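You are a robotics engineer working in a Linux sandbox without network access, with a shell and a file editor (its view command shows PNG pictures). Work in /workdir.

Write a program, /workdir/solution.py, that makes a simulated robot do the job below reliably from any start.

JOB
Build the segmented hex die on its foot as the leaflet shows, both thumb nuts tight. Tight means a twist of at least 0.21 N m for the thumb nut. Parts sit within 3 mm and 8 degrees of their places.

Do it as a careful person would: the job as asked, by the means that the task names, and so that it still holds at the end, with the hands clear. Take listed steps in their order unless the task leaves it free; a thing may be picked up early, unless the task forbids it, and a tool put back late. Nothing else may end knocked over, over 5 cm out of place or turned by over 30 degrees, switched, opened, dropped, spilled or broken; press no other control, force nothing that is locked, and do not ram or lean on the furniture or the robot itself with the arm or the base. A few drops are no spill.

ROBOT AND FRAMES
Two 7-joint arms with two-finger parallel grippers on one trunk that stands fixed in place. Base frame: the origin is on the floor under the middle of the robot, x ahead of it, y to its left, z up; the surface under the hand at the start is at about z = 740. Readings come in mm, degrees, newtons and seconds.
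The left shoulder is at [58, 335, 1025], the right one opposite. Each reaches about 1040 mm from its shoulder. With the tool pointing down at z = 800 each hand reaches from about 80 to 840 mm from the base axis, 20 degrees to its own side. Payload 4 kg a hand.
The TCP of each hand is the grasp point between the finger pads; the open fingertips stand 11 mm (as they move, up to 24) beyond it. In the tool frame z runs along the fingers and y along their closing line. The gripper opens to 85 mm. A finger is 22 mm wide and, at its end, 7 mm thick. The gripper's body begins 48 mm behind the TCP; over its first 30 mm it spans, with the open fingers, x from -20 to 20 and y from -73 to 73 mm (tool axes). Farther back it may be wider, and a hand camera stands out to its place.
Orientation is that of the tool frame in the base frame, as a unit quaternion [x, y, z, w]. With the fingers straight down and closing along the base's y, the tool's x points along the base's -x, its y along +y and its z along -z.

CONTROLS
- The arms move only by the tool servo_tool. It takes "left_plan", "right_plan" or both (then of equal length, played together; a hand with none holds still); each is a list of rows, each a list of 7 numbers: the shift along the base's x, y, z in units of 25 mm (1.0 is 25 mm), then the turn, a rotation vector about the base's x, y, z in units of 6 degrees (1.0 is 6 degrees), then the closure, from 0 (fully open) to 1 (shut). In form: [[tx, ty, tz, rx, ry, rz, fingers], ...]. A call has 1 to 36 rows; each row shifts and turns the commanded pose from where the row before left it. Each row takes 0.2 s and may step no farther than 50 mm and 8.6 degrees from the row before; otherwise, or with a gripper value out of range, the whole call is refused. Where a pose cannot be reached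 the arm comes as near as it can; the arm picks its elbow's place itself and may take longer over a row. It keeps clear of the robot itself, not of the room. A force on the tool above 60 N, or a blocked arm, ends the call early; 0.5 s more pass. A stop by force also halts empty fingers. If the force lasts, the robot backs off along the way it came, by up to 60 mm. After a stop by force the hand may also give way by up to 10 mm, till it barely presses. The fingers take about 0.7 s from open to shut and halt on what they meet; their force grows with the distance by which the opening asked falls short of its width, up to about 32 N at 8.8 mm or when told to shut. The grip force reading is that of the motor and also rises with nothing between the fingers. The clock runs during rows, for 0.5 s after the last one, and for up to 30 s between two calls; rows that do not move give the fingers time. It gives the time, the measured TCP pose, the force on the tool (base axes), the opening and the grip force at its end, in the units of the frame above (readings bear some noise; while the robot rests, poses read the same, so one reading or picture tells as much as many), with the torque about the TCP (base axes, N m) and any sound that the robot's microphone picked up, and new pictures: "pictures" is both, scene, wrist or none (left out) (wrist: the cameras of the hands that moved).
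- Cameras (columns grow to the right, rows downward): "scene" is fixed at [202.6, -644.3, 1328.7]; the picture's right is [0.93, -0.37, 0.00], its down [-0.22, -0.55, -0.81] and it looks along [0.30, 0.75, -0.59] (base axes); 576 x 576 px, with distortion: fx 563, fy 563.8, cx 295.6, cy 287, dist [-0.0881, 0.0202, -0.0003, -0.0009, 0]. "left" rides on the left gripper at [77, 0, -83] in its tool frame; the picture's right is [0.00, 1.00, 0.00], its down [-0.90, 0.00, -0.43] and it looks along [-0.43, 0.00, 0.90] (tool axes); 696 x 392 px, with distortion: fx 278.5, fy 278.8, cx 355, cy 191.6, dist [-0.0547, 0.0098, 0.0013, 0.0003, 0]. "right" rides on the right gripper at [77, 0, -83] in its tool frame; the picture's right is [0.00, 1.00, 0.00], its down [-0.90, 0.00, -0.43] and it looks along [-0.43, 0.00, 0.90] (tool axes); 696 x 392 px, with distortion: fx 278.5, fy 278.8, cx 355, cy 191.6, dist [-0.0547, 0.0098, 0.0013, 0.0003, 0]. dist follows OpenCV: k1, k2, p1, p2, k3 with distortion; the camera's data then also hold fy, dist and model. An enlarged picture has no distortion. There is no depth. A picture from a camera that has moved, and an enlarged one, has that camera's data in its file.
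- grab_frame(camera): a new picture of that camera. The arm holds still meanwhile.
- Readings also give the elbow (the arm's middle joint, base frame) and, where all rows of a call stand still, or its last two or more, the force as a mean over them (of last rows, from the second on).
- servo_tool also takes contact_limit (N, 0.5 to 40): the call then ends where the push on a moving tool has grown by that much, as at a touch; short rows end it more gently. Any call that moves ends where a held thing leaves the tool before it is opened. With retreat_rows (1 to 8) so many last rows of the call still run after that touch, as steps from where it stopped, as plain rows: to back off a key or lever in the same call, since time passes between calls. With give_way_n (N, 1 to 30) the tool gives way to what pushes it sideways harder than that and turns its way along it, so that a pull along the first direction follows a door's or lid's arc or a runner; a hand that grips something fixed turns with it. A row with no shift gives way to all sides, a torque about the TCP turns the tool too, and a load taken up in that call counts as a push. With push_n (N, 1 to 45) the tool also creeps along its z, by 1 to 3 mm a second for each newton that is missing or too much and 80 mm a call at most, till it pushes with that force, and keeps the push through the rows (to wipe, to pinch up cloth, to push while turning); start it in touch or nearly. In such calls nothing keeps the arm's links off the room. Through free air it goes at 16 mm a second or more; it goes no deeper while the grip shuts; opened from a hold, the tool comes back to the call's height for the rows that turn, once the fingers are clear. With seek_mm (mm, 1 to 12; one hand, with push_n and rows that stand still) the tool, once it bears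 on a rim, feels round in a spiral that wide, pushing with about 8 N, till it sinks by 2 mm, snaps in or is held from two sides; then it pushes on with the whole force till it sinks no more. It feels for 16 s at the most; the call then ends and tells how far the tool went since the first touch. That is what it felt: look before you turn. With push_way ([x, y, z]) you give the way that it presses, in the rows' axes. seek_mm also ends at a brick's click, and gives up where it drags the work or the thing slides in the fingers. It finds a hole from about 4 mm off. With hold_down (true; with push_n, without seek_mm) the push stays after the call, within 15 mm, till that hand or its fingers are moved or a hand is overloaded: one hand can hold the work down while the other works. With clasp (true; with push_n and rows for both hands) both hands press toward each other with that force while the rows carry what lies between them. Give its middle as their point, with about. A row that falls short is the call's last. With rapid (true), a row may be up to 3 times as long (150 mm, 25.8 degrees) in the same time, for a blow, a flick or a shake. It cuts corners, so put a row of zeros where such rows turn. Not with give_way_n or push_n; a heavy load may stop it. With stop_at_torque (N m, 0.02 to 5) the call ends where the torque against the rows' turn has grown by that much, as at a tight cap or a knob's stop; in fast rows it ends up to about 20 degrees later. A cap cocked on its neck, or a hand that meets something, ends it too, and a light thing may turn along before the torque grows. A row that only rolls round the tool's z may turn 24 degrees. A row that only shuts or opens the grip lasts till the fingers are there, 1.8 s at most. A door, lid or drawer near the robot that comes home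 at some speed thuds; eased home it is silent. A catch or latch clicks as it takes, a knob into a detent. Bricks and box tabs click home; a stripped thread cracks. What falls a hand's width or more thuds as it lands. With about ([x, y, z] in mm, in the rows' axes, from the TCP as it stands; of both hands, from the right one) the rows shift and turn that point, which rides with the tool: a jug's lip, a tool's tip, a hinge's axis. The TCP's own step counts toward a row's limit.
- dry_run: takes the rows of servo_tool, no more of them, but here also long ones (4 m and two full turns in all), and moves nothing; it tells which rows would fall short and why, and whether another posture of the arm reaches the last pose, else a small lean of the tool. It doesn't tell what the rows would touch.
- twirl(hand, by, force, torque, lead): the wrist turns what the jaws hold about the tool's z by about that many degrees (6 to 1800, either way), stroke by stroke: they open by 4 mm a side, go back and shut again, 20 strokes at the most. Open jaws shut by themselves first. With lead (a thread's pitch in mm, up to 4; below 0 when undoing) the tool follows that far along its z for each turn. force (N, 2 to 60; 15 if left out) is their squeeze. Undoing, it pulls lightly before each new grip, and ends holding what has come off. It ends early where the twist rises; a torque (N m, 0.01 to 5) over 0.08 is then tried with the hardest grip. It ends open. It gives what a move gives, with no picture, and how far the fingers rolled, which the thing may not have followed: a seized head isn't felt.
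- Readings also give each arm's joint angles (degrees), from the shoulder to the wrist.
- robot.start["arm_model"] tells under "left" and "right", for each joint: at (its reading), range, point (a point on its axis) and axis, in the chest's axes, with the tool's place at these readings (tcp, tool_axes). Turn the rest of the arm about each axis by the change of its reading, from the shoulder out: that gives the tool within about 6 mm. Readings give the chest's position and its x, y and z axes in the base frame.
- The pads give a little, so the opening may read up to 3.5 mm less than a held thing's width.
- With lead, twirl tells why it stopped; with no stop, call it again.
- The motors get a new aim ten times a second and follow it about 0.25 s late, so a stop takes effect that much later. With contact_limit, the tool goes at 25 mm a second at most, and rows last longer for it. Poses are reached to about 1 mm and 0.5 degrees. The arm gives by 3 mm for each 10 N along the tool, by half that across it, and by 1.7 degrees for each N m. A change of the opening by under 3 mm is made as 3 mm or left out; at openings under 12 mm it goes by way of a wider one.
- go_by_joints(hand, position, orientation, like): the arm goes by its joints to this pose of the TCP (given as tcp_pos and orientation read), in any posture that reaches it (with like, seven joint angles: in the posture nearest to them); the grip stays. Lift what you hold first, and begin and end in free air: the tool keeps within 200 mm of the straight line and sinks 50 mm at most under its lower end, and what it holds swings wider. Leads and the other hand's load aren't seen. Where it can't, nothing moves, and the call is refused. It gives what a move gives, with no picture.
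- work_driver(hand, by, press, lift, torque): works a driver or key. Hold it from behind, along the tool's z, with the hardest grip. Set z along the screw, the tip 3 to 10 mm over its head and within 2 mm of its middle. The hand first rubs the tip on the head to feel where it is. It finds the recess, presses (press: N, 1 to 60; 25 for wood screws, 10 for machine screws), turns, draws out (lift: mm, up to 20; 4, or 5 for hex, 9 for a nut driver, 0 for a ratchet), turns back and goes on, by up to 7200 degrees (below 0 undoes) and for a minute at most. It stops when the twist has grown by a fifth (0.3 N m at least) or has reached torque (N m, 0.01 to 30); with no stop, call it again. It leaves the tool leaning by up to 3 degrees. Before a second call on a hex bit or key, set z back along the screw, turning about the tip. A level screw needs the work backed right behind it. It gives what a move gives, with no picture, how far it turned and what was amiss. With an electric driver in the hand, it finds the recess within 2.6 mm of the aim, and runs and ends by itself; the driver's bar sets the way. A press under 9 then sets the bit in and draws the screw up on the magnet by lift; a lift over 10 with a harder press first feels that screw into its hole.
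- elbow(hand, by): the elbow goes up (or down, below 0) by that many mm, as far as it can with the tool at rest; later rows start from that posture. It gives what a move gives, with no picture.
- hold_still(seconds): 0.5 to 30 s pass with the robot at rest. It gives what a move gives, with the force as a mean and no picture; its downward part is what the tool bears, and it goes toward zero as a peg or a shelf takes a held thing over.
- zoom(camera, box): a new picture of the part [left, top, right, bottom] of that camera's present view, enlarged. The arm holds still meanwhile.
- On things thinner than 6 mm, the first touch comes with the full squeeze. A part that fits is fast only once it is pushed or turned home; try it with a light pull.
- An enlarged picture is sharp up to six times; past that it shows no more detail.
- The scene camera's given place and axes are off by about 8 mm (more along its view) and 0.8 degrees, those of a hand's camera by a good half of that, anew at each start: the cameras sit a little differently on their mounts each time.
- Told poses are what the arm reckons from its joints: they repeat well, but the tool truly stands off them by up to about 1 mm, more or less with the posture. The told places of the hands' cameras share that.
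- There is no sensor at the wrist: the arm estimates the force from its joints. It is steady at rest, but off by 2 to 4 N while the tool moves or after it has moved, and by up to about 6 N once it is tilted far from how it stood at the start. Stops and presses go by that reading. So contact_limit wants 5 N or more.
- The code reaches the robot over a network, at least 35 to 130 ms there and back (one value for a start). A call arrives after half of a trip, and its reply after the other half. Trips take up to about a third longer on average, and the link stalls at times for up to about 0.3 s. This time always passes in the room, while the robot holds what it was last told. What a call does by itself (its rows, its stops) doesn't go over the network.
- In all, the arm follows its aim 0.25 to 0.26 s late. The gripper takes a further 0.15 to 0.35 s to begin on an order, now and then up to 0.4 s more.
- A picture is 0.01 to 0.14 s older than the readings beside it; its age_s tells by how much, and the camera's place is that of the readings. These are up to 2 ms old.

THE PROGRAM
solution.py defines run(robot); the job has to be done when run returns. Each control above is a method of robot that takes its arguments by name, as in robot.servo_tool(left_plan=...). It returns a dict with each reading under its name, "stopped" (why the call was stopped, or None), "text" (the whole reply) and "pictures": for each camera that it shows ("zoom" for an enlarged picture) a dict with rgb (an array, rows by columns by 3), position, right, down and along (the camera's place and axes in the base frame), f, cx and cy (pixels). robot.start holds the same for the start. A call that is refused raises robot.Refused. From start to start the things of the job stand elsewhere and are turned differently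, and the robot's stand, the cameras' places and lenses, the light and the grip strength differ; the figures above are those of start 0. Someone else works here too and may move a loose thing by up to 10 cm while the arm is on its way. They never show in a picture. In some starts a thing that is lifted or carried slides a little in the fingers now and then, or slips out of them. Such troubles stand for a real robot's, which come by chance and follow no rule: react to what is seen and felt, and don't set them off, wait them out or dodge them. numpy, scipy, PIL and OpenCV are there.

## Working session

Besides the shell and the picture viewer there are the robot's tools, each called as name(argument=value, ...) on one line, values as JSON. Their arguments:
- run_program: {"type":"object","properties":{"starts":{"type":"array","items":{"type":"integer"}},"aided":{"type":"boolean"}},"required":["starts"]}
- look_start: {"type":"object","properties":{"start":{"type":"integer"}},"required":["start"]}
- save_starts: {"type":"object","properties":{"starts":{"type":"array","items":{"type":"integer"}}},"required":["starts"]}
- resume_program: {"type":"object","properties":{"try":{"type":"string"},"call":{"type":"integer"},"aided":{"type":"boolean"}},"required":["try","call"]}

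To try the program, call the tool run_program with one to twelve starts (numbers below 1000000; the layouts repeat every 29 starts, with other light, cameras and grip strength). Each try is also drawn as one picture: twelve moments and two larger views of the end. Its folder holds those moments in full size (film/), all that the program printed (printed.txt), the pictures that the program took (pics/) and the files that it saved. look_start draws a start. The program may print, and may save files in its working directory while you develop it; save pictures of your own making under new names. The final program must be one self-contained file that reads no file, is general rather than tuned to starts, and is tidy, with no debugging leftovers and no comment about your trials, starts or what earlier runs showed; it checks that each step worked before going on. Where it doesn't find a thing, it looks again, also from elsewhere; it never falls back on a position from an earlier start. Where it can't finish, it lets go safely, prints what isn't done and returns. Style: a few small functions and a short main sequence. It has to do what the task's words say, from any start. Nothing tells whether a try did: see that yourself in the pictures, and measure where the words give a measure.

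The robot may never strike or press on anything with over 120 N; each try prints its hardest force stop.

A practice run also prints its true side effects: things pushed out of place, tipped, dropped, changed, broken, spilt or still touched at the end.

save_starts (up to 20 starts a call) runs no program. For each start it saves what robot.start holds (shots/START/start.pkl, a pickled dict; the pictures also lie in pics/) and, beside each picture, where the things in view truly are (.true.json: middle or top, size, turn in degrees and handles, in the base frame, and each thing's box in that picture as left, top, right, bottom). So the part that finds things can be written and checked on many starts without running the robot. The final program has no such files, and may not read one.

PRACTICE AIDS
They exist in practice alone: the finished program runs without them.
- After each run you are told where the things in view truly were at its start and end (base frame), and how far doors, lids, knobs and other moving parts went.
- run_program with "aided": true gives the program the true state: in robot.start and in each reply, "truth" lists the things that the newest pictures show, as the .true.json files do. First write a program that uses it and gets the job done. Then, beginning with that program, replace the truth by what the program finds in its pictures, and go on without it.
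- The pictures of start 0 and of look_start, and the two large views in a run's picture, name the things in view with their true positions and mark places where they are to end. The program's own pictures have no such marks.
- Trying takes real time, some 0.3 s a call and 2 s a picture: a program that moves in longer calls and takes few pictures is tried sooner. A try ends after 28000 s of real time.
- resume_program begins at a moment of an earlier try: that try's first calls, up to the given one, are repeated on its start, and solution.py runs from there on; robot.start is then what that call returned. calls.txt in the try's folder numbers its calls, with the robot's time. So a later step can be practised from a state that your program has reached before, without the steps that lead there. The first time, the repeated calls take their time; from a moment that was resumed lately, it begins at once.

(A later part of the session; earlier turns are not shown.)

run_program(starts=[0,1,4,5,8,12,11,13,6,17], aided=true)

```text
start 0: the program ran to its end; ended at 427 s after 186 calls; force stops 0; side effects: none; picture: runs/009_start0/film.png
truly, at the start (base frame, mm): carbide segment middle [522.0, -196.0, 770.0], turned 18.0 degrees; carbide segment middle [586.0, -105.0, 770.0], turned -34.0 degrees; carbide segment middle [574.0, -26.0, 770.0], turned -117.0 degrees; carbide segment middle [439.0, 34.0, 770.0], turned -95.0 degrees; carbide segment middle [398.0, -241.0, 758.0], turned -60.0 degrees; carbide segment middle [572.0, -258.0, 747.0], turned 2.0 degrees; stress ring middle [506.0, 358.0, 763.0], turned 152.0 degrees; hexagon setting bar middle [573.0, 158.0, 782.0], turned -147.0 degrees; face washer middle [407.0, 349.0, 756.0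], turned 4.0 degrees; clamp plate middle [593.0, 260.0, 764.0], turned -90.0 degrees; thumb nut middle [431.0, -51.0, 760.0], turned 53.0 degrees; thumb nut middle [624.0, 30.0, 760.0], turned 46.0 degrees; die foot middle [505.0, 60.0, 794.0], turned -90.0 degrees; hex die board middle [505.0, 60.0, 750.0], turned -90.0 degrees; hex die leaflet middle [793.0, 10.0, 873.0], turned -86.0 degrees
truly, at the end (base frame, mm): carbide segment middle [522.0, -196.0, 770.0], turned 18.0 degrees; carbide segment middle [586.0, -105.0, 770.0], turned -34.0 degrees; carbide segment middle [574.0, -26.0, 770.0], turned -117.0 degrees; carbide segment middle [439.0, 34.0, 770.0], turned -95.0 degrees; carbide segment middle [506.0, 43.0, 786.0], turned -90.0 degrees; carbide segment middle [520.0, 69.0, 786.0], turned 30.0 degrees; stress ring middle [506.0, 359.0, 763.0], turned 152.0 degrees; hexagon setting bar middle [573.0, 158.0, 782.0], turned -147.0 degrees; face washer middle [407.0, 349.0, 756.0], turned 4.0 degrees; clamp plate middle [593.0, 260.0, 764.0], turned -90.0 degrees; thumb nut middle [431.0, -51.0, 760.0], turned 53.0 degrees; thumb nut middle [624.0, 30.0, 760.0], turned 46.0 degrees; die foot middle [505.0, 60.0, 794.0], turned -90.0 degrees; hex die board middle [505.0, 60.0, 750.0], turned -90.0 degrees; hex die leaflet middle [793.0, 10.0, 873.0], turned -86.0 degrees
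18 () False)
[94] last look (99.85 0.82) [-0.2  -0.08  0.02]
[97] gripped 13.60 13.60 [ 0.14 -0.92 -0.57] 0.00
[99] load 0.81 [-0.09 -0.48 -0.71] [ 1.25 -0.21 -0.02] (102.69 88.66 88.61 88.73)
Trying again: the segment has left the fingers.
[107] around ((ent 0.74 [ 419 -255  747]) (ent 0.63 [ 449 -199  770]) (ent 0.63 [ 523 -195  770]))
== call 107 step 0 clock 264.7 real 639 cpu 70
[111] close segment 0.80 [ 419.15 -254.56  746.61] [ 1.    0.08 -0.  ] (right 14.78 ([-0. -0. -1.] [ 1.   -0.08  0.  ]) True)
[114] last look (100.54 0.73) [-0.14 -0.11  0.12]
[118] gripped 23.50 23.70 [ 0.23  0.1  -0.37] 25.00
[120] load 0.76 [ 0.49  0.17 -0.59] [ 3.62 -0.08 -1.56] (117.24 100.35 100.49 100.45)
[125] load 0.15 [ 6.55  0.15 12.92] [ 0.37 29.52 -0.04] (-27.19 -16.06 -14.05 -14.07)
[127] landed [0.03 0.09 0.77] [ 577.19 -179.48  769.88] 65.09
== call 129 step 0 clock 312.4 real 710 cpu 73
[134] close segment 0.69 [ 579.55 -174.72  769.88] [ 0.  0. -1.] (right 0.61 () False)
[137] last look (81.71 0.72) [-0.28 -0.15  0.07]
[140] gripped 13.60 13.60 [-0.09 -0.38 -0.47] 0.00
[142] load 0.79 [ 0.24 -0.23 -0.88] [ 0.22 -0.08 -0.43] (96.56 81.98 82.29 4.02)
[147] load 0.80 [ 0.    0.05 -0.02] [-0.02 -0.05  0.07] (96.86 82.28 82.37 8.42)
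[147] foot [-0.06  0.05  0.13] (709.81 0.70)
[151] lowered segment [0.26 0.29 0.78] tips 23.33
[158] sits segment 0.73 [0.97 0.31 0.09] 0.30
== call 158 step 1 clock 372.2 real 795 cpu 74
[162] close segment 0.74 [ 449.12 -199.19  769.88] [ 0.  0. -1.] (right 0.68 () False)
[165] last look (95.92 0.80) [-0.22 -0.28  0.12]
[168] gripped 13.60 13.60 [-0.2   0.22 -0.57] 0.00
[170] load 0.85 [ 0.09 -0.07 -0.46] [ 0.08 -0.13 -0.04] (104.42 90.17 56.59 2.30)
[175] load 0.76 [-0.13  0.01  0.4 ] [ 0.01  0.14 -0.08] (89.78 1.15 78.19 48.24)
[175] foot [-0.16  0.21  0.04] (493.89 0.70)
[179] lowered segment [ 0.42 -0.12  0.12] tips 23.33
[186] sits segment 0.75 [0.55 0.29 0.59] 0.44
== call 186 step 2 clock 426.8 real 869 cpu 75
Traceback (most recent call last):
  File "solution.py", line 1490, in run
    try: _run(Proxy(robot))
         ~~~~^^^^^^^^^^^^^^
  File "solution.py", line 1433, in run
    assemble(bench, hands)
    ~~~~~~~~^^^^^^^^^^^^^^
  File "solution.py", line 1418, in assemble
    step = snapshot(bench, hands, step)  #D
  File "solution.py", line 1455, in snapshot
    if time.time()-T0>CAP: raise SystemError('time cap')
                           ^^^^^^^^^^^^^^^^^^^^^^^^^^^^^
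SystemError: time cap

end real 869 cpu 75 calls 186

start 1: the program ran to its end; ended at 204 s after 79 calls; force stops 0; side effects: hexdie segment1 is still touched; picture: runs/009_start1/film.png
truly, at the start (base frame, mm): carbide segment middle [250.0, -302.0, 747.0], turned -72.0 degrees; carbide segment middle [335.0, 102.0, 770.0], turned 162.0 degrees; carbide segment middle [296.0, -17.0, 770.0], turned 83.0 degrees; carbide segment middle [566.0, -41.0, 747.0], turned -54.0 degrees; carbide segment middle [283.0, -210.0, 770.0], turned -90.0 degrees; carbide segment middle [513.0, -247.0, 770.0], turned 48.0 degrees; stress ring middle [409.0, 238.0, 765.0], turned -176.0 degrees; hexagon setting bar middle [319.0, 47.0, 782.0], turned 69.0 degrees; face washer middle [301.0, -107.0, 756.0], turned 97.0 degrees; clamp plate middle [493.0, 160.0, 764.0], turned -90.0 degrees; thumb nut middle [265.0, 96.0, 750.0], turned 62.0 degrees; thumb nut middle [513.0, 5.0, 760.0], turned 151.0 degrees; die foot middle [405.0, -40.0, 794.0], turned -90.0 degrees; hex die board middle [405.0, -40.0, 750.0], turned -90.0 degrees; hex die leaflet middle [684.0, -71.0, 873.0], turned -86.0 degrees
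truly, at the end (base frame, mm): carbide segment middle [250.0, -302.0, 817.0], turned -76.0 degrees; carbide segment middle [335.0, 102.0, 770.0], turned 162.0 degrees; carbide segment middle [296.0, -17.0, 770.0], turned 83.0 degrees; carbide segment middle [566.0, -41.0, 747.0], turned -54.0 degrees; carbide segment middle [283.0, -210.0, 770.0], turned -90.0 degrees; carbide segment middle [513.0, -247.0, 770.0], turned 48.0 degrees; stress ring middle [409.0, 238.0, 765.0], turned -176.0 degrees; hexagon setting bar middle [319.0, 47.0, 782.0], turned 69.0 degrees; face washer middle [301.0, -107.0, 756.0], turned 96.0 degrees; clamp plate middle [493.0, 160.0, 764.0], turned -90.0 degrees; thumb nut middle [265.0, 96.0, 750.0], turned 62.0 degrees; thumb nut middle [513.0, 5.0, 760.0], turned 151.0 degrees; die foot middle [405.0, -40.0, 794.0], turned -90.0 degrees; hex die board middle [405.0, -40.0, 750.0], turned -90.0 degrees
[43] leaflet 0.82 [661.01 -72.73 873.96]
[64] survey ((ate 0.59 [492 159 766]) (ing 0.64 [408 237 765]) (her 0.73 [ 300 -107  757]) (nut 0.65 [512   5 760]) (her 0.45 [404 -40 777]) (nut 0.64 [264  96 752]) (bar 0.61 [318  47 782]) (ent 0.67 [295 -17 772]) (ent 0.60 [564 -41 749]) (ent 0.65 [ 249 -302  747]) (ent 0.61 [ 512 -246  770]) (ent 0.62 [334 102 770]) (ent 0.60 [ 283 -210  770]))
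== call 64 step 0 clock 165.0 real 551 cpu 67
[68] close segment 0.75 [ 249.07 -302.09  747.14] [-1.    0.03 -0.  ] (right 12.70 ([-0. -0. -1.] [-1.   -0.03  0.  ]) False)
[71] last look (54.95 0.55) [ 0.75  0.31 -0.01]
[74] gripped 23.70 23.70 [-0.32 -0.02 -0.15] 35.00
[76] load 0.68 [ 0.6  -0.28 -0.55] [-0.16 -0.02  0.09] (77.23 42.11 40.87 28.37)
[77] REFUSED go_by_joints it found no way there; nothing moved
Trying again: go_by_joints was refused: it found no way there; nothing moved.
[77] REFUSED go_by_joints it found no way there; nothing moved
Traceback (most recent call last):
  File "solution.py", line 1490, in run
    try: _run(Proxy(robot))
         ~~~~^^^^^^^^^^^^^^
  File "solution.py", line 1433, in run
    assemble(bench, hands)
    ~~~~~~~~^^^^^^^^^^^^^^
  File "solution.py", line 1426, in assemble
    recover(bench, hands)
    ~~~~~~~^^^^^^^^^^^^^^
  File "solution.py", line 1407, in recover
    return set_down(bench, hand, [-Z])
  File "solution.py", line 1270, in set_down
    travel(hand, shifted(tool, 22 * Z), heights)
    ~~~~~~^^^^^^^^^^^^^^^^^^^^^^^^^^^^^^^^^^^^^^
  File "solution.py", line 1051, in travel
    swing(hand, goal, heights)
    ~~~~~^^^^^^^^^^^^^^^^^^^^^
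  File "solution.py", line 1038, in swing
    hand.jump(end, joints)
    ~~~~~~~~~^^^^^^^^^^^^^
  File "solution.py", line 780, in jump
    stopped = self.call("go_by_joints", T, hand=self.side, position=(T[:3, 3] - self.bias).tolist(),
  File "solution.py", line 712, in call
    raise Trouble(f"{control} was refused: {refusal}") from None
<run_path>.Trouble: go_by_joints was refused: it found no way there; nothing moved

end real 600 cpu 70 calls 77

start 4: the program did not end by itself; ended at 173 s after 64 calls; force stops 0; side effects: none; picture: runs/009_start4/film.png
truly, at the start (base frame, mm): carbide segment middle [565.0, 109.0, 770.0], turned 80.0 degrees; carbide segment middle [475.0, -50.0, 770.0], turned -98.0 degrees; carbide segment middle [539.0, -127.0, 770.0], turned 69.0 degrees; carbide segment middle [484.0, -262.0, 748.0], turned -160.0 degrees; carbide segment middle [460.0, -86.0, 770.0], turned 101.0 degrees; carbide segment middle [541.0, 22.0, 770.0], turned -94.0 degrees; stress ring middle [338.0, 111.0, 765.0], turned 115.0 degrees; hexagon setting bar middle [551.0, -43.0, 782.0], turned 98.0 degrees; face washer middle [427.0, 331.0, 756.0], turned 132.0 degrees; clamp plate middle [543.0, 260.0, 764.0], turned -90.0 degrees; thumb nut middle [329.0, 1.0, 760.0], turned -150.0 degrees; thumb nut middle [309.0, 269.0, 754.0], turned 88.0 degrees; die foot middle [455.0, 60.0, 794.0], turned -90.0 degrees; hex die leaflet middle [757.0, 8.0, 873.0], turned -97.0 degrees; hex die board middle [455.0, 60.0, 750.0], turned -90.0 degrees
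truly, at the end (base frame, mm): carbide segment middle [565.0, 109.0, 770.0], turned 80.0 degrees; carbide segment middle [475.0, -50.0, 770.0], turned -98.0 degrees; carbide segment middle [539.0, -127.0, 770.0], turned 69.0 degrees; carbide segment middle [484.0, -262.0, 748.0], turned -160.0 degrees; carbide segment middle [460.0, -86.0, 770.0], turned 101.0 degrees; carbide segment middle [541.0, 22.0, 770.0], turned -94.0 degrees; stress ring middle [338.0, 111.0, 765.0], turned 115.0 degrees; hexagon setting bar middle [551.0, -43.0, 782.0], turned 98.0 degrees; face washer middle [427.0, 331.0, 756.0], turned 132.0 degrees; clamp plate middle [543.0, 260.0, 764.0], turned -90.0 degrees; thumb nut middle [329.0, 1.0, 760.0], turned -150.0 degrees; thumb nut middle [309.0, 269.0, 754.0], turned 88.0 degrees; die foot middle [455.0, 60.0, 794.0], turned -90.0 degrees; hex die leaflet middle [757.0, 8.0, 873.0], turned -97.0 degrees; hex die board middle [455.0, 60.0, 750.0], turned -90.0 degrees
[43] leaflet 0.82 [736.28  10.21 872.88]

start 5: the program ran to its end; ended at 412 s after 156 calls; force stops 0; side effects: none; picture: runs/009_start5/film.png
truly, at the start (base frame, mm): carbide segment middle [466.0, -75.0, 770.0], turned 142.0 degrees; carbide segment middle [584.0, -365.0, 770.0], turned -23.0 degrees; carbide segment middle [646.0, -293.0, 770.0], turned 152.0 degrees; carbide segment middle [464.0, -221.0, 770.0], turned -49.0 degrees; carbide segment middle [616.0, -406.0, 747.0], turned -5.0 degrees; carbide segment middle [563.0, -211.0, 770.0], turned 72.0 degrees; stress ring middle [411.0, 110.0, 761.0], turned -130.0 degrees; hexagon setting bar middle [389.0, -257.0, 750.0], turned -93.0 degrees; face washer middle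 [496.0, 186.0, 756.0], turned -3.0 degrees; clamp plate middle [643.0, 110.0, 764.0], turned -90.0 degrees; thumb nut middle [694.0, -256.0, 752.0], turned 94.0 degrees; thumb nut middle [661.0, -46.0, 760.0], turned -57.0 degrees; die foot middle [555.0, -90.0, 794.0], turned -90.0 degrees; hex die board middle [555.0, -90.0, 750.0], turned -90.0 degrees
truly, at the end (base frame, mm): carbide segment middle [466.0, -75.0, 770.0], turned 142.0 degrees; carbide segment middle [584.0, -365.0, 770.0], turned -23.0 degrees; carbide segment middle [646.0, -293.0, 770.0], turned 152.0 degrees; carbide segment middle [464.0, -221.0, 770.0], turned -49.0 degrees; carbide segment middle [555.0, -107.0, 786.0], turned -90.0 degrees; carbide segment middle [563.0, -211.0, 770.0], turned 72.0 degrees; stress ring middle [411.0, 110.0, 761.0], turned -130.0 degrees; hexagon setting bar middle [520.0, -269.0, 782.0], turned -30.0 degrees; face washer middle [496.0, 186.0, 756.0], turned -3.0 degrees; clamp plate middle [643.0, 110.0, 764.0], turned -90.0 degrees; thumb nut middle [663.0, -110.0, 760.0], turned -173.0 degrees; thumb nut middle [661.0, -46.0, 760.0], turned -57.0 degrees; die foot middle [555.0, -90.0, 794.0], turned -90.0 degrees; hex die board middle [555.0, -90.0, 750.0], turned -90.0 degrees; hex die leaflet middle [854.0, -96.0, 873.0], turned -98.0 degrees
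32] 20.00
[73] load 0.23 [ 6.11 -0.15 12.4 ] [-0.52 31.62 -0.05] (-28.05 -3.83 -2.48 -5.34)
[75] REFUSED go_by_joints it found no way there; nothing moved
Trying again: go_by_joints was refused: it found no way there; nothing moved.
[77] load 0.13 [-0.86  0.09 16.95] [ 0.45 31.1  -0.3 ] (-25.71 -14.48 -17.75 -16.48)
[79] landed [ 0.55 -0.08  0.02] [ 518.85 -350.23  769.78] 70.00
== call 81 step 0 clock 241.0 real 581 cpu 64
[86] close hex bar 0.80 [ 388.37 -256.85  749.83] [ 1.    0.01 -0.  ] (right 12.34 ([-0. -0. -1.] [-1.   -0.01 -0.  ]) False)
[89] last look (139.70 0.72) [0.45 0.04 0.48]
[92] gripped 23.10 23.10 [ 0.31 -0.08 -0.66] 25.00
[94] load 0.80 [ 0.77 -0.17 -1.16] [-0.11 -0.15 -0.02] (160.75 139.92 140.51 140.36)
[99] load 0.83 [-0.1  -0.04  0.2 ] [0.08 0.15 0.04] (170.11 147.80 147.58 147.95)
[101] landed [0.54 0.31 1.33] [ 518.84 -270.23  781.78] 64.99
== call 103 step 0 clock 301.8 real 668 cpu 67
[108] close thumb nut 0.64 [ 694.13 -256.53  752.43] [-0.84  0.01 -0.54] (right 12.91 ([-0. -0. -1.] [-0.84 -0.   -0.54]) False)
[111] last look (106.41 0.66) [0.13 0.23 0.03]
[114] gripped 27.50 27.40 [ 0.08  0.07 -0.34] 7.88
[116] load 0.67 [ 0.91 -0.14 -0.45] [-0.03  0.57  0.01] (126.66 52.31 40.96 52.61)
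[121] load 0.67 [-0.19 -0.05  0.11] [-0.05  0.51 -0.16] (127.23 33.07 34.18 37.60)
[123] landed [ 0.04 -0.21  0.94] [ 662.82 -110.21  759.78] 63.93
== call 125 step 0 clock 350.7 real 744 cpu 69
[131] close segment 0.71 [ 522.75 -349.7   769.78] [ 0. -0. -1.] (right 0.64 () False)
[134] last look (89.57 0.76) [-0.3   0.21  0.14]
[137] gripped 13.60 13.60 [ 0.13 -0.16 -0.47] 0.00
[139] load 0.80 [ 0.45 -0.23 -0.02] [ 0.08 -0.1  -0.06] (95.71 83.22 83.16 55.69)
[144] load 0.79 [ 0.25  0.01 -0.55] [-0.08 -0.35 -0.15] (93.17 5.34 4.89 3.75)
[144] foot [-0.2   0.2   0.06] (759.61 0.72)
[148] lowered segment [ 0.05 -0.15  0.82] tips 23.63
[155] sits segment 0.75 [-0.44  0.03 -0.04] 0.33
== call 155 step 1 clock 411.4 real 826 cpu 70
Traceback (most recent call last):
  File "solution.py", line 1490, in run
    try: _run(Proxy(robot))
         ~~~~^^^^^^^^^^^^^^
  File "solution.py", line 1433, in run
    assemble(bench, hands)
    ~~~~~~~~^^^^^^^^^^^^^^
  File "solution.py", line 1418, in assemble
    step = snapshot(bench, hands, step)  #D
  File "solution.py", line 1455, in snapshot
    if time.time()-T0>CAP: raise SystemError('time cap')
                           ^^^^^^^^^^^^^^^^^^^^^^^^^^^^^
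SystemError: time cap

end real 826 cpu 70 calls 155

start 8: the program ran to its end; ended at 335 s after 147 calls; force stops 0; side effects: hexdie nut2 is still touched; picture: runs/009_start8/film.png
truly, at the start (base frame, mm): carbide segment middle [536.0, -39.0, 770.0], turned 159.0 degrees; carbide segment middle [533.0, -131.0, 770.0], turned 14.0 degrees; carbide segment middle [616.0, -148.0, 748.0], turned -115.0 degrees; carbide segment middle [609.0, -244.0, 747.0], turned 89.0 degrees; carbide segment middle [330.0, -131.0, 770.0], turned -8.0 degrees; carbide segment middle [502.0, -183.0, 770.0], turned -21.0 degrees; stress ring middle [339.0, 17.0, 765.0], turned 83.0 degrees; hexagon setting bar middle [544.0, -191.0, 782.0], turned 163.0 degrees; face washer middle [419.0, 74.0, 756.0], turned -28.0 degrees; clamp plate middle [543.0, 110.0, 764.0], turned -90.0 degrees; thumb nut middle [356.0, 216.0, 754.0], turned -1.0 degrees; thumb nut middle [291.0, 79.0, 748.0], turned -82.0 degrees; die foot middle [455.0, -90.0, 794.0], turned -90.0 degrees; hex die leaflet middle [733.0, -171.0, 873.0], turned -91.0 degrees; hex die board middle [455.0, -90.0, 750.0], turned -90.0 degrees
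truly, at the end (base frame, mm): carbide segment middle [536.0, -39.0, 770.0], turned 159.0 degrees; carbide segment middle [533.0, -131.0, 770.0], turned 14.0 degrees; carbide segment middle [509.0, -308.0, 770.0], turned 180.0 degrees; carbide segment middle [507.0, -245.0, 770.0], turned 69.0 degrees; carbide segment middle [330.0, -131.0, 770.0], turned -8.0 degrees; carbide segment middle [502.0, -183.0, 770.0], turned -21.0 degrees; stress ring middle [339.0, 17.0, 765.0], turned 83.0 degrees; hexagon setting bar middle [544.0, -191.0, 782.0], turned 163.0 degrees; face washer middle [419.0, 74.0, 756.0], turned -28.0 degrees; clamp plate middle [543.0, 110.0, 764.0], turned -90.0 degrees; thumb nut middle [356.0, 216.0, 754.0], turned -1.0 degrees; thumb nut middle [291.0, 79.0, 793.0], turned -83.0 degrees; die foot middle [455.0, -90.0, 794.0], turned -90.0 degrees; hex die board middle [455.0, -90.0, 750.0], turned -90.0 degrees; cloth middle [576.0, -770.0, 761.0], its own corners [[486.0, -855.0, 750.0], [486.0, -749.0, 747.0], [654.0, -764.0, 741.0], [588.0, -873.0, 746.0]], 23% lying open
ll 87 step 0 clock 213.5 real 634 cpu 70
[95] close segment 0.68 [ 615.34 -147.29  748.65] [-0.49  0.87  0.  ] (right 15.69 ([-0.49 -0.87 -0.  ] [-0.49 -0.87 -0.  ]) False)
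[99] last look (81.80 0.70) [-0.16  0.12 -0.  ]
[102] gripped 16.30 17.90 [-0.24 -0.65  1.13] 0.00
[104] load 0.14 [1.8  0.3  1.63] [ 0.11 17.09  0.8 ] (-25.28 -20.17 -16.65 -18.98)
[106] load 0.15 [1.13 0.38 2.73] [ 0.2  17.75  0.73] (-26.20 -14.32 -16.23 -18.36)
[108] landed [-0.11 -0.02  4.6 ] [ 563.12 -268.48  760.65] 0.66
== call 110 step 0 clock 260.4 real 699 cpu 72
[115] close segment 0.68 [ 563.97 -267.56  760.71] [-0.48  0.88 -0.  ] (right 13.47 ([-0. -0. -1.] [-0.48 -0.88  0.  ]) True)
[118] last look (83.84 0.69) [-0.2 -0.  -0.2]
[122] gripped 17.20 17.90 [-0.07  0.2  -4.05] 25.00
[124] load 0.19 [-9.15 -0.07 -8.98] [ 0.2  10.67 -0.08] (-26.35 -11.69 -11.55 -6.57)
[130] load 0.19 [-0.15  0.32 10.66] [-0.14 25.61  1.25] (-22.30 -7.98 -11.56 -16.72)
[132] landed [0.02 0.08 0.69] [ 509.28 -308.69  770.08] 65.00
== call 134 step 0 clock 305.8 real 767 cpu 74
[139] close thumb nut 0.60 [289.87  80.24 748.08] [-0. -0.  1.] (left 15.65 ([-1.  0.  0.] [-0. -0.  1.]) False)
[142] last look (69.30 0.49) [ 0.74 -0.07  0.11]
[145] gripped 28.10 27.40 [ 0.04  0.16 -0.46] 35.00
[147] load 0.53 [ 1.4  -0.05 -1.53] [ 0.12  0.16 -0.11] (79.12 65.94 64.41 43.08)
Trying again: there is no way to set the thumb nut down.
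Traceback (most recent call last):
  File "solution.py", line 1422, in assemble
    advance(bench, hands, step)
    ~~~~~~~^^^^^^^^^^^^^^^^^^^^
  File "solution.py", line 1393, in advance
    return set_down(bench, hand, move.downs)
  File "solution.py", line 1268, in set_down
    raise Trouble(f"there is no way to set the {load.part.name} down")
<run_path>.Trouble: there is no way to set the thumb nut down

During handling of the above exception, another exception occurred:

Traceback (most recent call last):
  File "solution.py", line 1490, in run
    try: _run(Proxy(robot))
         ~~~~^^^^^^^^^^^^^^
  File "solution.py", line 1433, in run
    assemble(bench, hands)
    ~~~~~~~~^^^^^^^^^^^^^^
  File "solution.py", line 1426, in assemble
    recover(bench, hands)
    ~~~~~~~^^^^^^^^^^^^^^
  File "solution.py", line 1407, in recover
    return set_down(bench, hand, [-Z])
  File "solution.py", line 1268, in set_down
    raise Trouble(f"there is no way to set the {load.part.name} down")
<run_path>.Trouble: there is no way to set the thumb nut down

end real 801 cpu 76 calls 147

start 12: the program ran to its end; ended at 372 s after 155 calls; force stops 0; side effects: none; picture: runs/009_start12/film.png
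truly, at the start (base frame, mm): carbide segment middle [596.0, -91.0, 758.0], turned -145.0 degrees; carbide segment middle [541.0, 20.0, 770.0], turned 113.0 degrees; carbide segment middle [301.0, -197.0, 747.0], turned 91.0 degrees; carbide segment middle [295.0, -6.0, 748.0], turned -82.0 degrees; carbide segment middle [515.0, -297.0, 770.0], turned -147.0 degrees; carbide segment middle [394.0, -291.0, 770.0], turned 124.0 degrees; stress ring middle [404.0, 141.0, 765.0], turned 33.0 degrees; hexagon setting bar middle [483.0, -368.0, 750.0], turned 83.0 degrees; face washer middle [374.0, -108.0, 756.0], turned -94.0 degrees; clamp plate middle [543.0, 160.0, 764.0], turned -90.0 degrees; thumb nut middle [311.0, 199.0, 751.0], turned -64.0 degrees; thumb nut middle [535.0, -36.0, 760.0], turned 46.0 degrees; hex die leaflet middle [742.0, 54.0, 873.0], turned -85.0 degrees; die foot middle [455.0, -40.0, 794.0], turned -90.0 degrees; hex die board middle [455.0, -40.0, 750.0], turned -90.0 degrees
truly, at the end (base frame, mm): carbide segment middle [596.0, -91.0, 758.0], turned -145.0 degrees; carbide segment middle [541.0, 20.0, 770.0], turned 113.0 degrees; carbide segment middle [527.0, -140.0, 770.0], turned 120.0 degrees; carbide segment middle [401.0, 221.0, 770.0], turned -90.0 degrees; carbide segment middle [515.0, -297.0, 770.0], turned -147.0 degrees; carbide segment middle [394.0, -291.0, 770.0], turned 124.0 degrees; stress ring middle [404.0, 141.0, 765.0], turned 33.0 degrees; hexagon setting bar middle [455.0, -239.0, 782.0], turned -60.0 degrees; face washer middle [374.0, -108.0, 756.0], turned -94.0 degrees; clamp plate middle [543.0, 160.0, 764.0], turned -90.0 degrees; thumb nut middle [455.0, 200.0, 760.0], turned 25.0 degrees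; thumb nut middle [535.0, -36.0, 760.0], turned 46.0 degrees; die foot middle [455.0, -40.0, 794.0], turned -90.0 degrees; hex die board middle [455.0, -40.0, 750.0], turned -90.0 degrees; hex die leaflet middle [742.0, 54.0, 873.0], turned -85.0 degrees; cloth middle [576.0, -720.0, 761.0], its own corners [[486.0, -805.0, 750.0], [486.0, -699.0, 747.0], [654.0, -715.0, 741.0], [588.0, -823.0, 746.0]], 23% lying open
0.66 [294.79  -5.7  747.86] [-0.49  0.87 -0.  ] (right 12.63 ([-0. -0. -1.] [-0.49  0.87 -0.  ]) False)
[71] last look (65.42 0.60) [ 0.4  -0.3  -0.09]
[74] gripped 17.10 17.90 [-0.09  0.1  -0.08] 25.00
[76] load 0.06 [-1.2  -0.21 15.9 ] [-0.14 26.13 -0.73] (-35.20 -27.00 -21.94 -21.24)
[81] load 0.13 [-5.97  0.33 13.34] [ 0.74 20.25  0.88] (-28.36 -15.50 -17.70 -14.49)
[83] landed [ 0.42  0.41 -0.09] [401.01 220.18 769.28] 65.00
== call 85 step 0 clock 221.2 real 591 cpu 66
[93] close segment 0.74 [ 301.59 -196.74  746.01] [ 1.   -0.09  0.  ] (right 14.79 ([-0. -0. -1.] [ 1.   -0.09  0.  ]) True)
[96] last look (73.59 0.60) [ 0.04 -0.26  0.02]
[100] gripped 23.40 23.70 [ 0.1   0.81 -0.37] 25.00
[102] load 0.77 [ 0.17  0.25 -0.1 ] [ 3.53 -0.31 -2.63] (120.74 105.17 104.97 105.16)
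[106] load 0.80 [-0.28  0.    0.41] [ 0.63  0.25 -0.23] (126.13 110.37 110.40 109.66)
[108] landed [-0.32 -0.4   0.2 ] [ 527.1  -139.78  769.28] 65.02
== call 110 step 0 clock 280.9 real 676 cpu 69
[115] close hex bar 0.79 [ 482.7  -367.55  749.29] [1. 0. 0.] (right 12.26 ([-0. -0. -1.] [-1.  0. -0.]) False)
[118] last look (151.59 0.75) [-0.49  0.55  0.28]
[121] gripped 23.10 23.10 [-0.02 -0.01 -0.32] 25.00
[123] load 0.77 [ 0.35 -0.25 -0.63] [0.03 0.15 0.24] (152.30 131.54 131.20 131.68)
[129] load 0.84 [ 0.05 -0.03 -0.01] [ 0.05  0.13 -0.04] (172.73 149.94 34.97 26.63)
[131] landed [-0.13 -0.05  0.98] [ 455.13 -239.8   781.28] 64.72
== call 133 step 0 clock 328.1 real 745 cpu 72
[139] close thumb nut 0.65 [311.05 199.16 749.84] [-0.7  0.1 -0.7] (left 13.27 ([-0. -0. -1.] [-0.71  0.   -0.7 ]) False)
[142] last look (99.49 0.62) [ 0.06 -0.16  0.2 ]
[145] gripped 27.60 27.40 [ 0.41  0.1  -0.38] 14.72
[147] load 0.67 [ 0.33  0.01 -0.47] [0.12 0.56 0.4 ] (129.48 109.50 109.32 110.41)
[151] load 0.66 [ 0.37 -0.03 -0.49] [0.07 0.38 0.09] (126.23 36.34 32.12 98.78)
[153] landed [0.29 0.29 0.93] [455.02 200.2  759.28] 59.06
== call 155 step 0 clock 371.8 real 806 cpu 74
Traceback (most recent call last):
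  File "solution.py", line 1490, in run
    try: _run(Proxy(robot))
         ~~~~^^^^^^^^^^^^^^
  File "solution.py", line 1433, in run
    assemble(bench, hands)
    ~~~~~~~~^^^^^^^^^^^^^^
  File "solution.py", line 1418, in assemble
    step = snapshot(bench, hands, step)  #D
  File "solution.py", line 1455, in snapshot
    if time.time()-T0>CAP: raise SystemError('time cap')
                           ^^^^^^^^^^^^^^^^^^^^^^^^^^^^^
SystemError: time cap

end real 806 cpu 74 calls 155

start 11: the program ran to its end; ended at 477 s after 194 calls; force stops 0; side effects: none; picture: runs/009_start11/film.png
truly, at the start (base frame, mm): carbide segment middle [596.0, -63.0, 770.0], turned 128.0 degrees; carbide segment middle [571.0, -217.0, 770.0], turned -15.0 degrees; carbide segment middle [611.0, -130.0, 770.0], turned -96.0 degrees; carbide segment middle [652.0, 166.0, 770.0], turned 98.0 degrees; carbide segment middle [684.0, 67.0, 770.0], turned -17.0 degrees; carbide segment middle [434.0, 2.0, 770.0], turned -158.0 degrees; stress ring middle [435.0, 128.0, 765.0], turned 171.0 degrees; hexagon setting bar middle [669.0, -82.0, 782.0], turned 97.0 degrees; face washer middle [554.0, 199.0, 756.0], turned -38.0 degrees; clamp plate middle [643.0, 260.0, 764.0], turned -90.0 degrees; thumb nut middle [534.0, -56.0, 760.0], turned 178.0 degrees; thumb nut middle [629.0, 121.0, 760.0], turned 77.0 degrees; die foot middle [555.0, 60.0, 794.0], turned -90.0 degrees; hex die board middle [555.0, 60.0, 750.0], turned -90.0 degrees
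truly, at the end (base frame, mm): carbide segment middle [596.0, -63.0, 770.0], turned 128.0 degrees; carbide segment middle [571.0, -217.0, 770.0], turned -15.0 degrees; carbide segment middle [611.0, -130.0, 770.0], turned -96.0 degrees; carbide segment middle [652.0, 165.0, 770.0], turned 98.0 degrees; carbide segment middle [684.0, 67.0, 770.0], turned -17.0 degrees; carbide segment middle [434.0, 2.0, 770.0], turned -158.0 degrees; stress ring middle [435.0, 128.0, 765.0], turned 171.0 degrees; hexagon setting bar middle [669.0, -82.0, 782.0], turned 97.0 degrees; face washer middle [554.0, 199.0, 756.0], turned -38.0 degrees; clamp plate middle [555.0, 60.0, 818.0], turned -90.0 degrees; thumb nut middle [534.0, -56.0, 760.0], turned 178.0 degrees; thumb nut middle [555.0, 110.0, 830.0], turned 49.0 degrees; die foot middle [555.0, 60.0, 794.0], turned -90.0 degrees; hex die board middle [555.0, 60.0, 750.0], turned -90.0 degrees; hex die leaflet middle [838.0, 186.0, 873.0], turned -97.0 degrees; cloth middle [676.0, -620.0, 761.0], its own corners [[586.0, -705.0, 750.0], [586.0, -599.0, 747.0], [754.0, -614.0, 741.0], [688.0, -723.0, 746.0]], 23% lying open
28.0, 16.0], 'yaw': 54.0, 'tilt': 0, 'foot_top_z': [822.0, 838.0]})
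[168] nut 7 [-0.17 -0.16 22.62] (0.40 -1.40 2.00) (0.30 0.11 0.29) 28.10 23.80 -74.50 None (((554.00 111.00 830.00) None))
[169] nut 7 [ 0.03  0.44 19.92] (1.20 -0.50 -3.10) (0.45 0.10 0.07) 28.10 23.60 -16.20 None (((554.00 111.00 830.00) None))
[170] nut 7 [ 0.13 -0.86 25.02] (-1.00 -2.20 2.30) (0.26 0.00 0.42) 28.10 23.30 61.50 None (((555.00 110.00 830.00) None))
[171] nut end 7 [ 0.73  0.24 23.92] (1.60 0.60 0.50) (0.28 -0.08 0.40) 28.10 23.00 161.10 None ({'name': 'thumb nut', 'centre': [555.0, 110.0, 830.0], 'size': [28.0, 28.0, 16.0], 'yaw': 52.0, 'tilt': 0, 'foot_top_z': [822.0, 838.0]})
[176] nut 8 [ 0.63  0.04 22.42] (2.40 -2.50 1.50) (0.30 0.05 0.40) 27.50 23.90 -70.90 None (((555.00 110.00 830.00) None))
[177] nut 8 [-0.67  0.54 19.92] (0.00 -1.30 0.40) (0.30 0.17 0.38) 27.50 24.00 -11.00 None (((555.00 110.00 830.00) None))
[178] nut 8 [ 0.33 -0.56 22.72] (1.50 0.40 2.80) (0.14 0.23 0.12) 28.10 23.80 67.30 None (((555.00 110.00 830.00) None))
[179] nut end 8 [ 0.13  0.84 21.72] (0.70 1.10 0.80) (0.11 -0.14 0.28) 28.10 23.80 161.70 None ({'name': 'thumb nut', 'centre': [555.0, 110.0, 830.0], 'size': [28.0, 28.0, 16.0], 'yaw': 50.0, 'tilt': 0, 'foot_top_z': [822.0, 838.0]})
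[184] nut 9 [ 0.33 -0.16 22.62] (3.10 -0.90 1.40) (0.11 -0.15 0.32) 27.50 24.00 -71.70 None (((555.00 110.00 830.00) None))
[185] nut 9 [-0.57  0.44 19.62] (-1.10 0.40 -0.40) (0.36 0.06 0.05) 27.50 24.30 -11.60 None (((555.00 111.00 830.00) None))
[186] nut 9 [ 0.63 -0.46 24.72] (-0.20 0.00 1.10) (0.19 0.05 0.41) 28.10 23.90 65.10 None (((555.00 110.00 830.00) None))
[187] nut end 9 [ 1.03  0.04 23.82] (0.70 -0.20 2.30) (0.33 0.08 0.35) 28.10 23.80 161.20 None ({'name': 'thumb nut', 'centre': [555.0, 110.0, 830.0], 'size': [28.0, 28.0, 16.0], 'yaw': 49.0, 'tilt': 0, 'foot_top_z': [822.0, 838.0]})
[194] sits thumb nut 0.59 [0.24 0.19 0.01] 1.12
== call 194 step 0 clock 476.2 real 1033 cpu 64
Traceback (most recent call last):
  File "solution.py", line 1490, in run
    try: _run(Proxy(robot))
         ~~~~^^^^^^^^^^^^^^
  File "solution.py", line 1433, in run
    assemble(bench, hands)
    ~~~~~~~~^^^^^^^^^^^^^^
  File "solution.py", line 1418, in assemble
    step = snapshot(bench, hands, step)  #D
  File "solution.py", line 1455, in snapshot
    if time.time()-T0>CAP: raise SystemError('time cap')
                           ^^^^^^^^^^^^^^^^^^^^^^^^^^^^^
SystemError: time cap

end real 1033 cpu 64 calls 194

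start 13: the program ran to its end; ended at 457 s after 199 calls; force stops 0; side effects: none; picture: runs/009_start13/film.png
truly, at the start (base frame, mm): carbide segment middle [574.0, -81.0, 770.0], turned 174.0 degrees; carbide segment middle [556.0, -257.0, 770.0], turned 32.0 degrees; carbide segment middle [402.0, -189.0, 770.0], turned -179.0 degrees; carbide segment middle [358.0, -341.0, 758.0], turned -30.0 degrees; carbide segment middle [490.0, -270.0, 770.0], turned -59.0 degrees; carbide segment middle [538.0, -105.0, 770.0], turned -156.0 degrees; stress ring middle [380.0, 95.0, 765.0], turned -90.0 degrees; hexagon setting bar middle [409.0, -279.0, 782.0], turned -60.0 degrees; face washer middle [452.0, 133.0, 756.0], turned 96.0 degrees; clamp plate middle [543.0, 160.0, 764.0], turned -90.0 degrees; thumb nut middle [565.0, -209.0, 760.0], turned -38.0 degrees; thumb nut middle [333.0, -20.0, 760.0], turned -138.0 degrees; die foot middle [455.0, -40.0, 794.0], turned -90.0 degrees; hex die board middle [455.0, -40.0, 750.0], turned -90.0 degrees; hex die leaflet middle [749.0, 59.0, 873.0], turned -87.0 degrees
truly, at the end (base frame, mm): carbide segment middle [574.0, -81.0, 770.0], turned 174.0 degrees; carbide segment middle [556.0, -257.0, 770.0], turned 32.0 degrees; carbide segment middle [402.0, -189.0, 770.0], turned -179.0 degrees; carbide segment middle [358.0, -341.0, 758.0], turned -30.0 degrees; carbide segment middle [490.0, -270.0, 770.0], turned -59.0 degrees; carbide segment middle [538.0, -105.0, 770.0], turned -156.0 degrees; stress ring middle [380.0, 95.0, 765.0], turned -90.0 degrees; hexagon setting bar middle [409.0, -279.0, 782.0], turned -60.0 degrees; face washer middle [452.0, 133.0, 756.0],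 turned 96.0 degrees; clamp plate middle [455.0, -40.0, 818.0], turned -90.0 degrees; thumb nut middle [455.0, 10.0, 830.0], turned -32.0 degrees; thumb nut middle [333.0, -20.0, 760.0], turned -138.0 degrees; die foot middle [455.0, -40.0, 794.0], turned -90.0 degrees; hex die board middle [455.0, -40.0, 750.0], turned -90.0 degrees; hex die leaflet middle [749.0, 59.0, 873.0], turned -87.0 degrees
0, 16.0], 'yaw': -27.0, 'tilt': 0, 'foot_top_z': [822.0, 838.0]})
[172] nut 7 [ 0.73 -0.25 23.02] (2.10 2.00 1.60) (0.10 -0.17 -0.03) 28.00 27.70 70.60 None (((455.00 10.00 830.00) None))
[173] nut 7 [-0.87 -1.35 21.42] (-1.60 -0.10 0.90) (-0.15 0.04 0.14) 28.00 27.90 14.20 None (((455.00 10.00 830.00) None))
[174] nut 7 [ 0.43 -0.35 22.92] (2.60 0.60 1.40) (-0.02 0.23 -0.06) 28.00 27.80 -61.70 None (((455.00 10.00 830.00) None))
[175] nut end 7 [-0.87 -0.15 22.22] (-1.10 0.80 1.80) (0.04 -0.03 0.15) 27.60 27.30 -160.50 None ({'name': 'thumb nut', 'centre': [455.0, 10.0, 830.0], 'size': [28.0, 28.0, 16.0], 'yaw': -29.0, 'tilt': 0, 'foot_top_z': [822.0, 838.0]})
[180] nut 8 [ 0.53 -0.05 22.72] (1.10 1.20 2.40) (0.10 -0.33 -0.13) 28.00 27.80 66.70 None (((455.00 10.00 830.00) None))
[181] nut 8 [-0.87 -1.25 20.42] (1.00 -0.40 2.70) (-0.20 0.32 0.16) 28.00 28.30 8.70 None (((456.00 10.00 830.00) None))
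[182] nut 8 [ 0.33 -0.15 22.72] (0.80 -0.90 1.90) (0.24 -0.09 0.07) 28.00 27.90 -66.80 None (((455.00 10.00 830.00) None))
[183] nut end 8 [-1.27 -0.15 22.02] (-0.40 1.10 4.60) (0.08 0.28 0.00) 27.60 27.40 -161.00 None ({'name': 'thumb nut', 'centre': [455.0, 10.0, 830.0], 'size': [28.0, 28.0, 16.0], 'yaw': -31.0, 'tilt': 0, 'foot_top_z': [822.0, 838.0]})
[188] nut 9 [-0.27  0.25 22.72] (-0.10 3.20 5.40) (-0.17 0.02 -0.13) 28.00 27.80 66.40 None (((455.00 10.00 830.00) None))
[189] nut 9 [-0.37 -0.95 20.42] (1.60 -1.00 0.70) (0.17 0.21 -0.10) 28.00 27.70 8.80 None (((455.00 10.00 830.00) None))
[190] nut 9 [ 0.23 -0.55 22.72] (-2.70 0.90 3.90) (-0.16 -0.22 0.05) 28.00 27.60 -66.90 None (((455.00 10.00 830.00) None))
[191] nut end 9 [-0.67 -0.05 22.02] (-0.20 1.40 2.10) (0.15 0.37 0.10) 28.00 27.70 -161.50 None ({'name': 'thumb nut', 'centre': [455.0, 10.0, 830.0], 'size': [28.0, 28.0, 16.0], 'yaw': -32.0, 'tilt': 0, 'foot_top_z': [822.0, 838.0]})
[199] sits thumb nut 0.58 [-0.07 -0.61  0.46] 1.07
== call 199 step 0 clock 456.7 real 1061 cpu 73
Traceback (most recent call last):
  File "solution.py", line 1490, in run
    try: _run(Proxy(robot))
         ~~~~^^^^^^^^^^^^^^
  File "solution.py", line 1433, in run
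    assemble(bench, hands)
    ~~~~~~~~^^^^^^^^^^^^^^
  File "solution.py", line 1418, in assemble
    step = snapshot(bench, hands, step)  #D
  File "solution.py", line 1455, in snapshot
    if time.time()-T0>CAP: raise SystemError('time cap')
                           ^^^^^^^^^^^^^^^^^^^^^^^^^^^^^
SystemError: time cap

end real 1061 cpu 73 calls 199

start 6: the program ran to its end; ended at 512 s after 197 calls; force stops 0; side effects: none; picture: runs/009_start6/film.png
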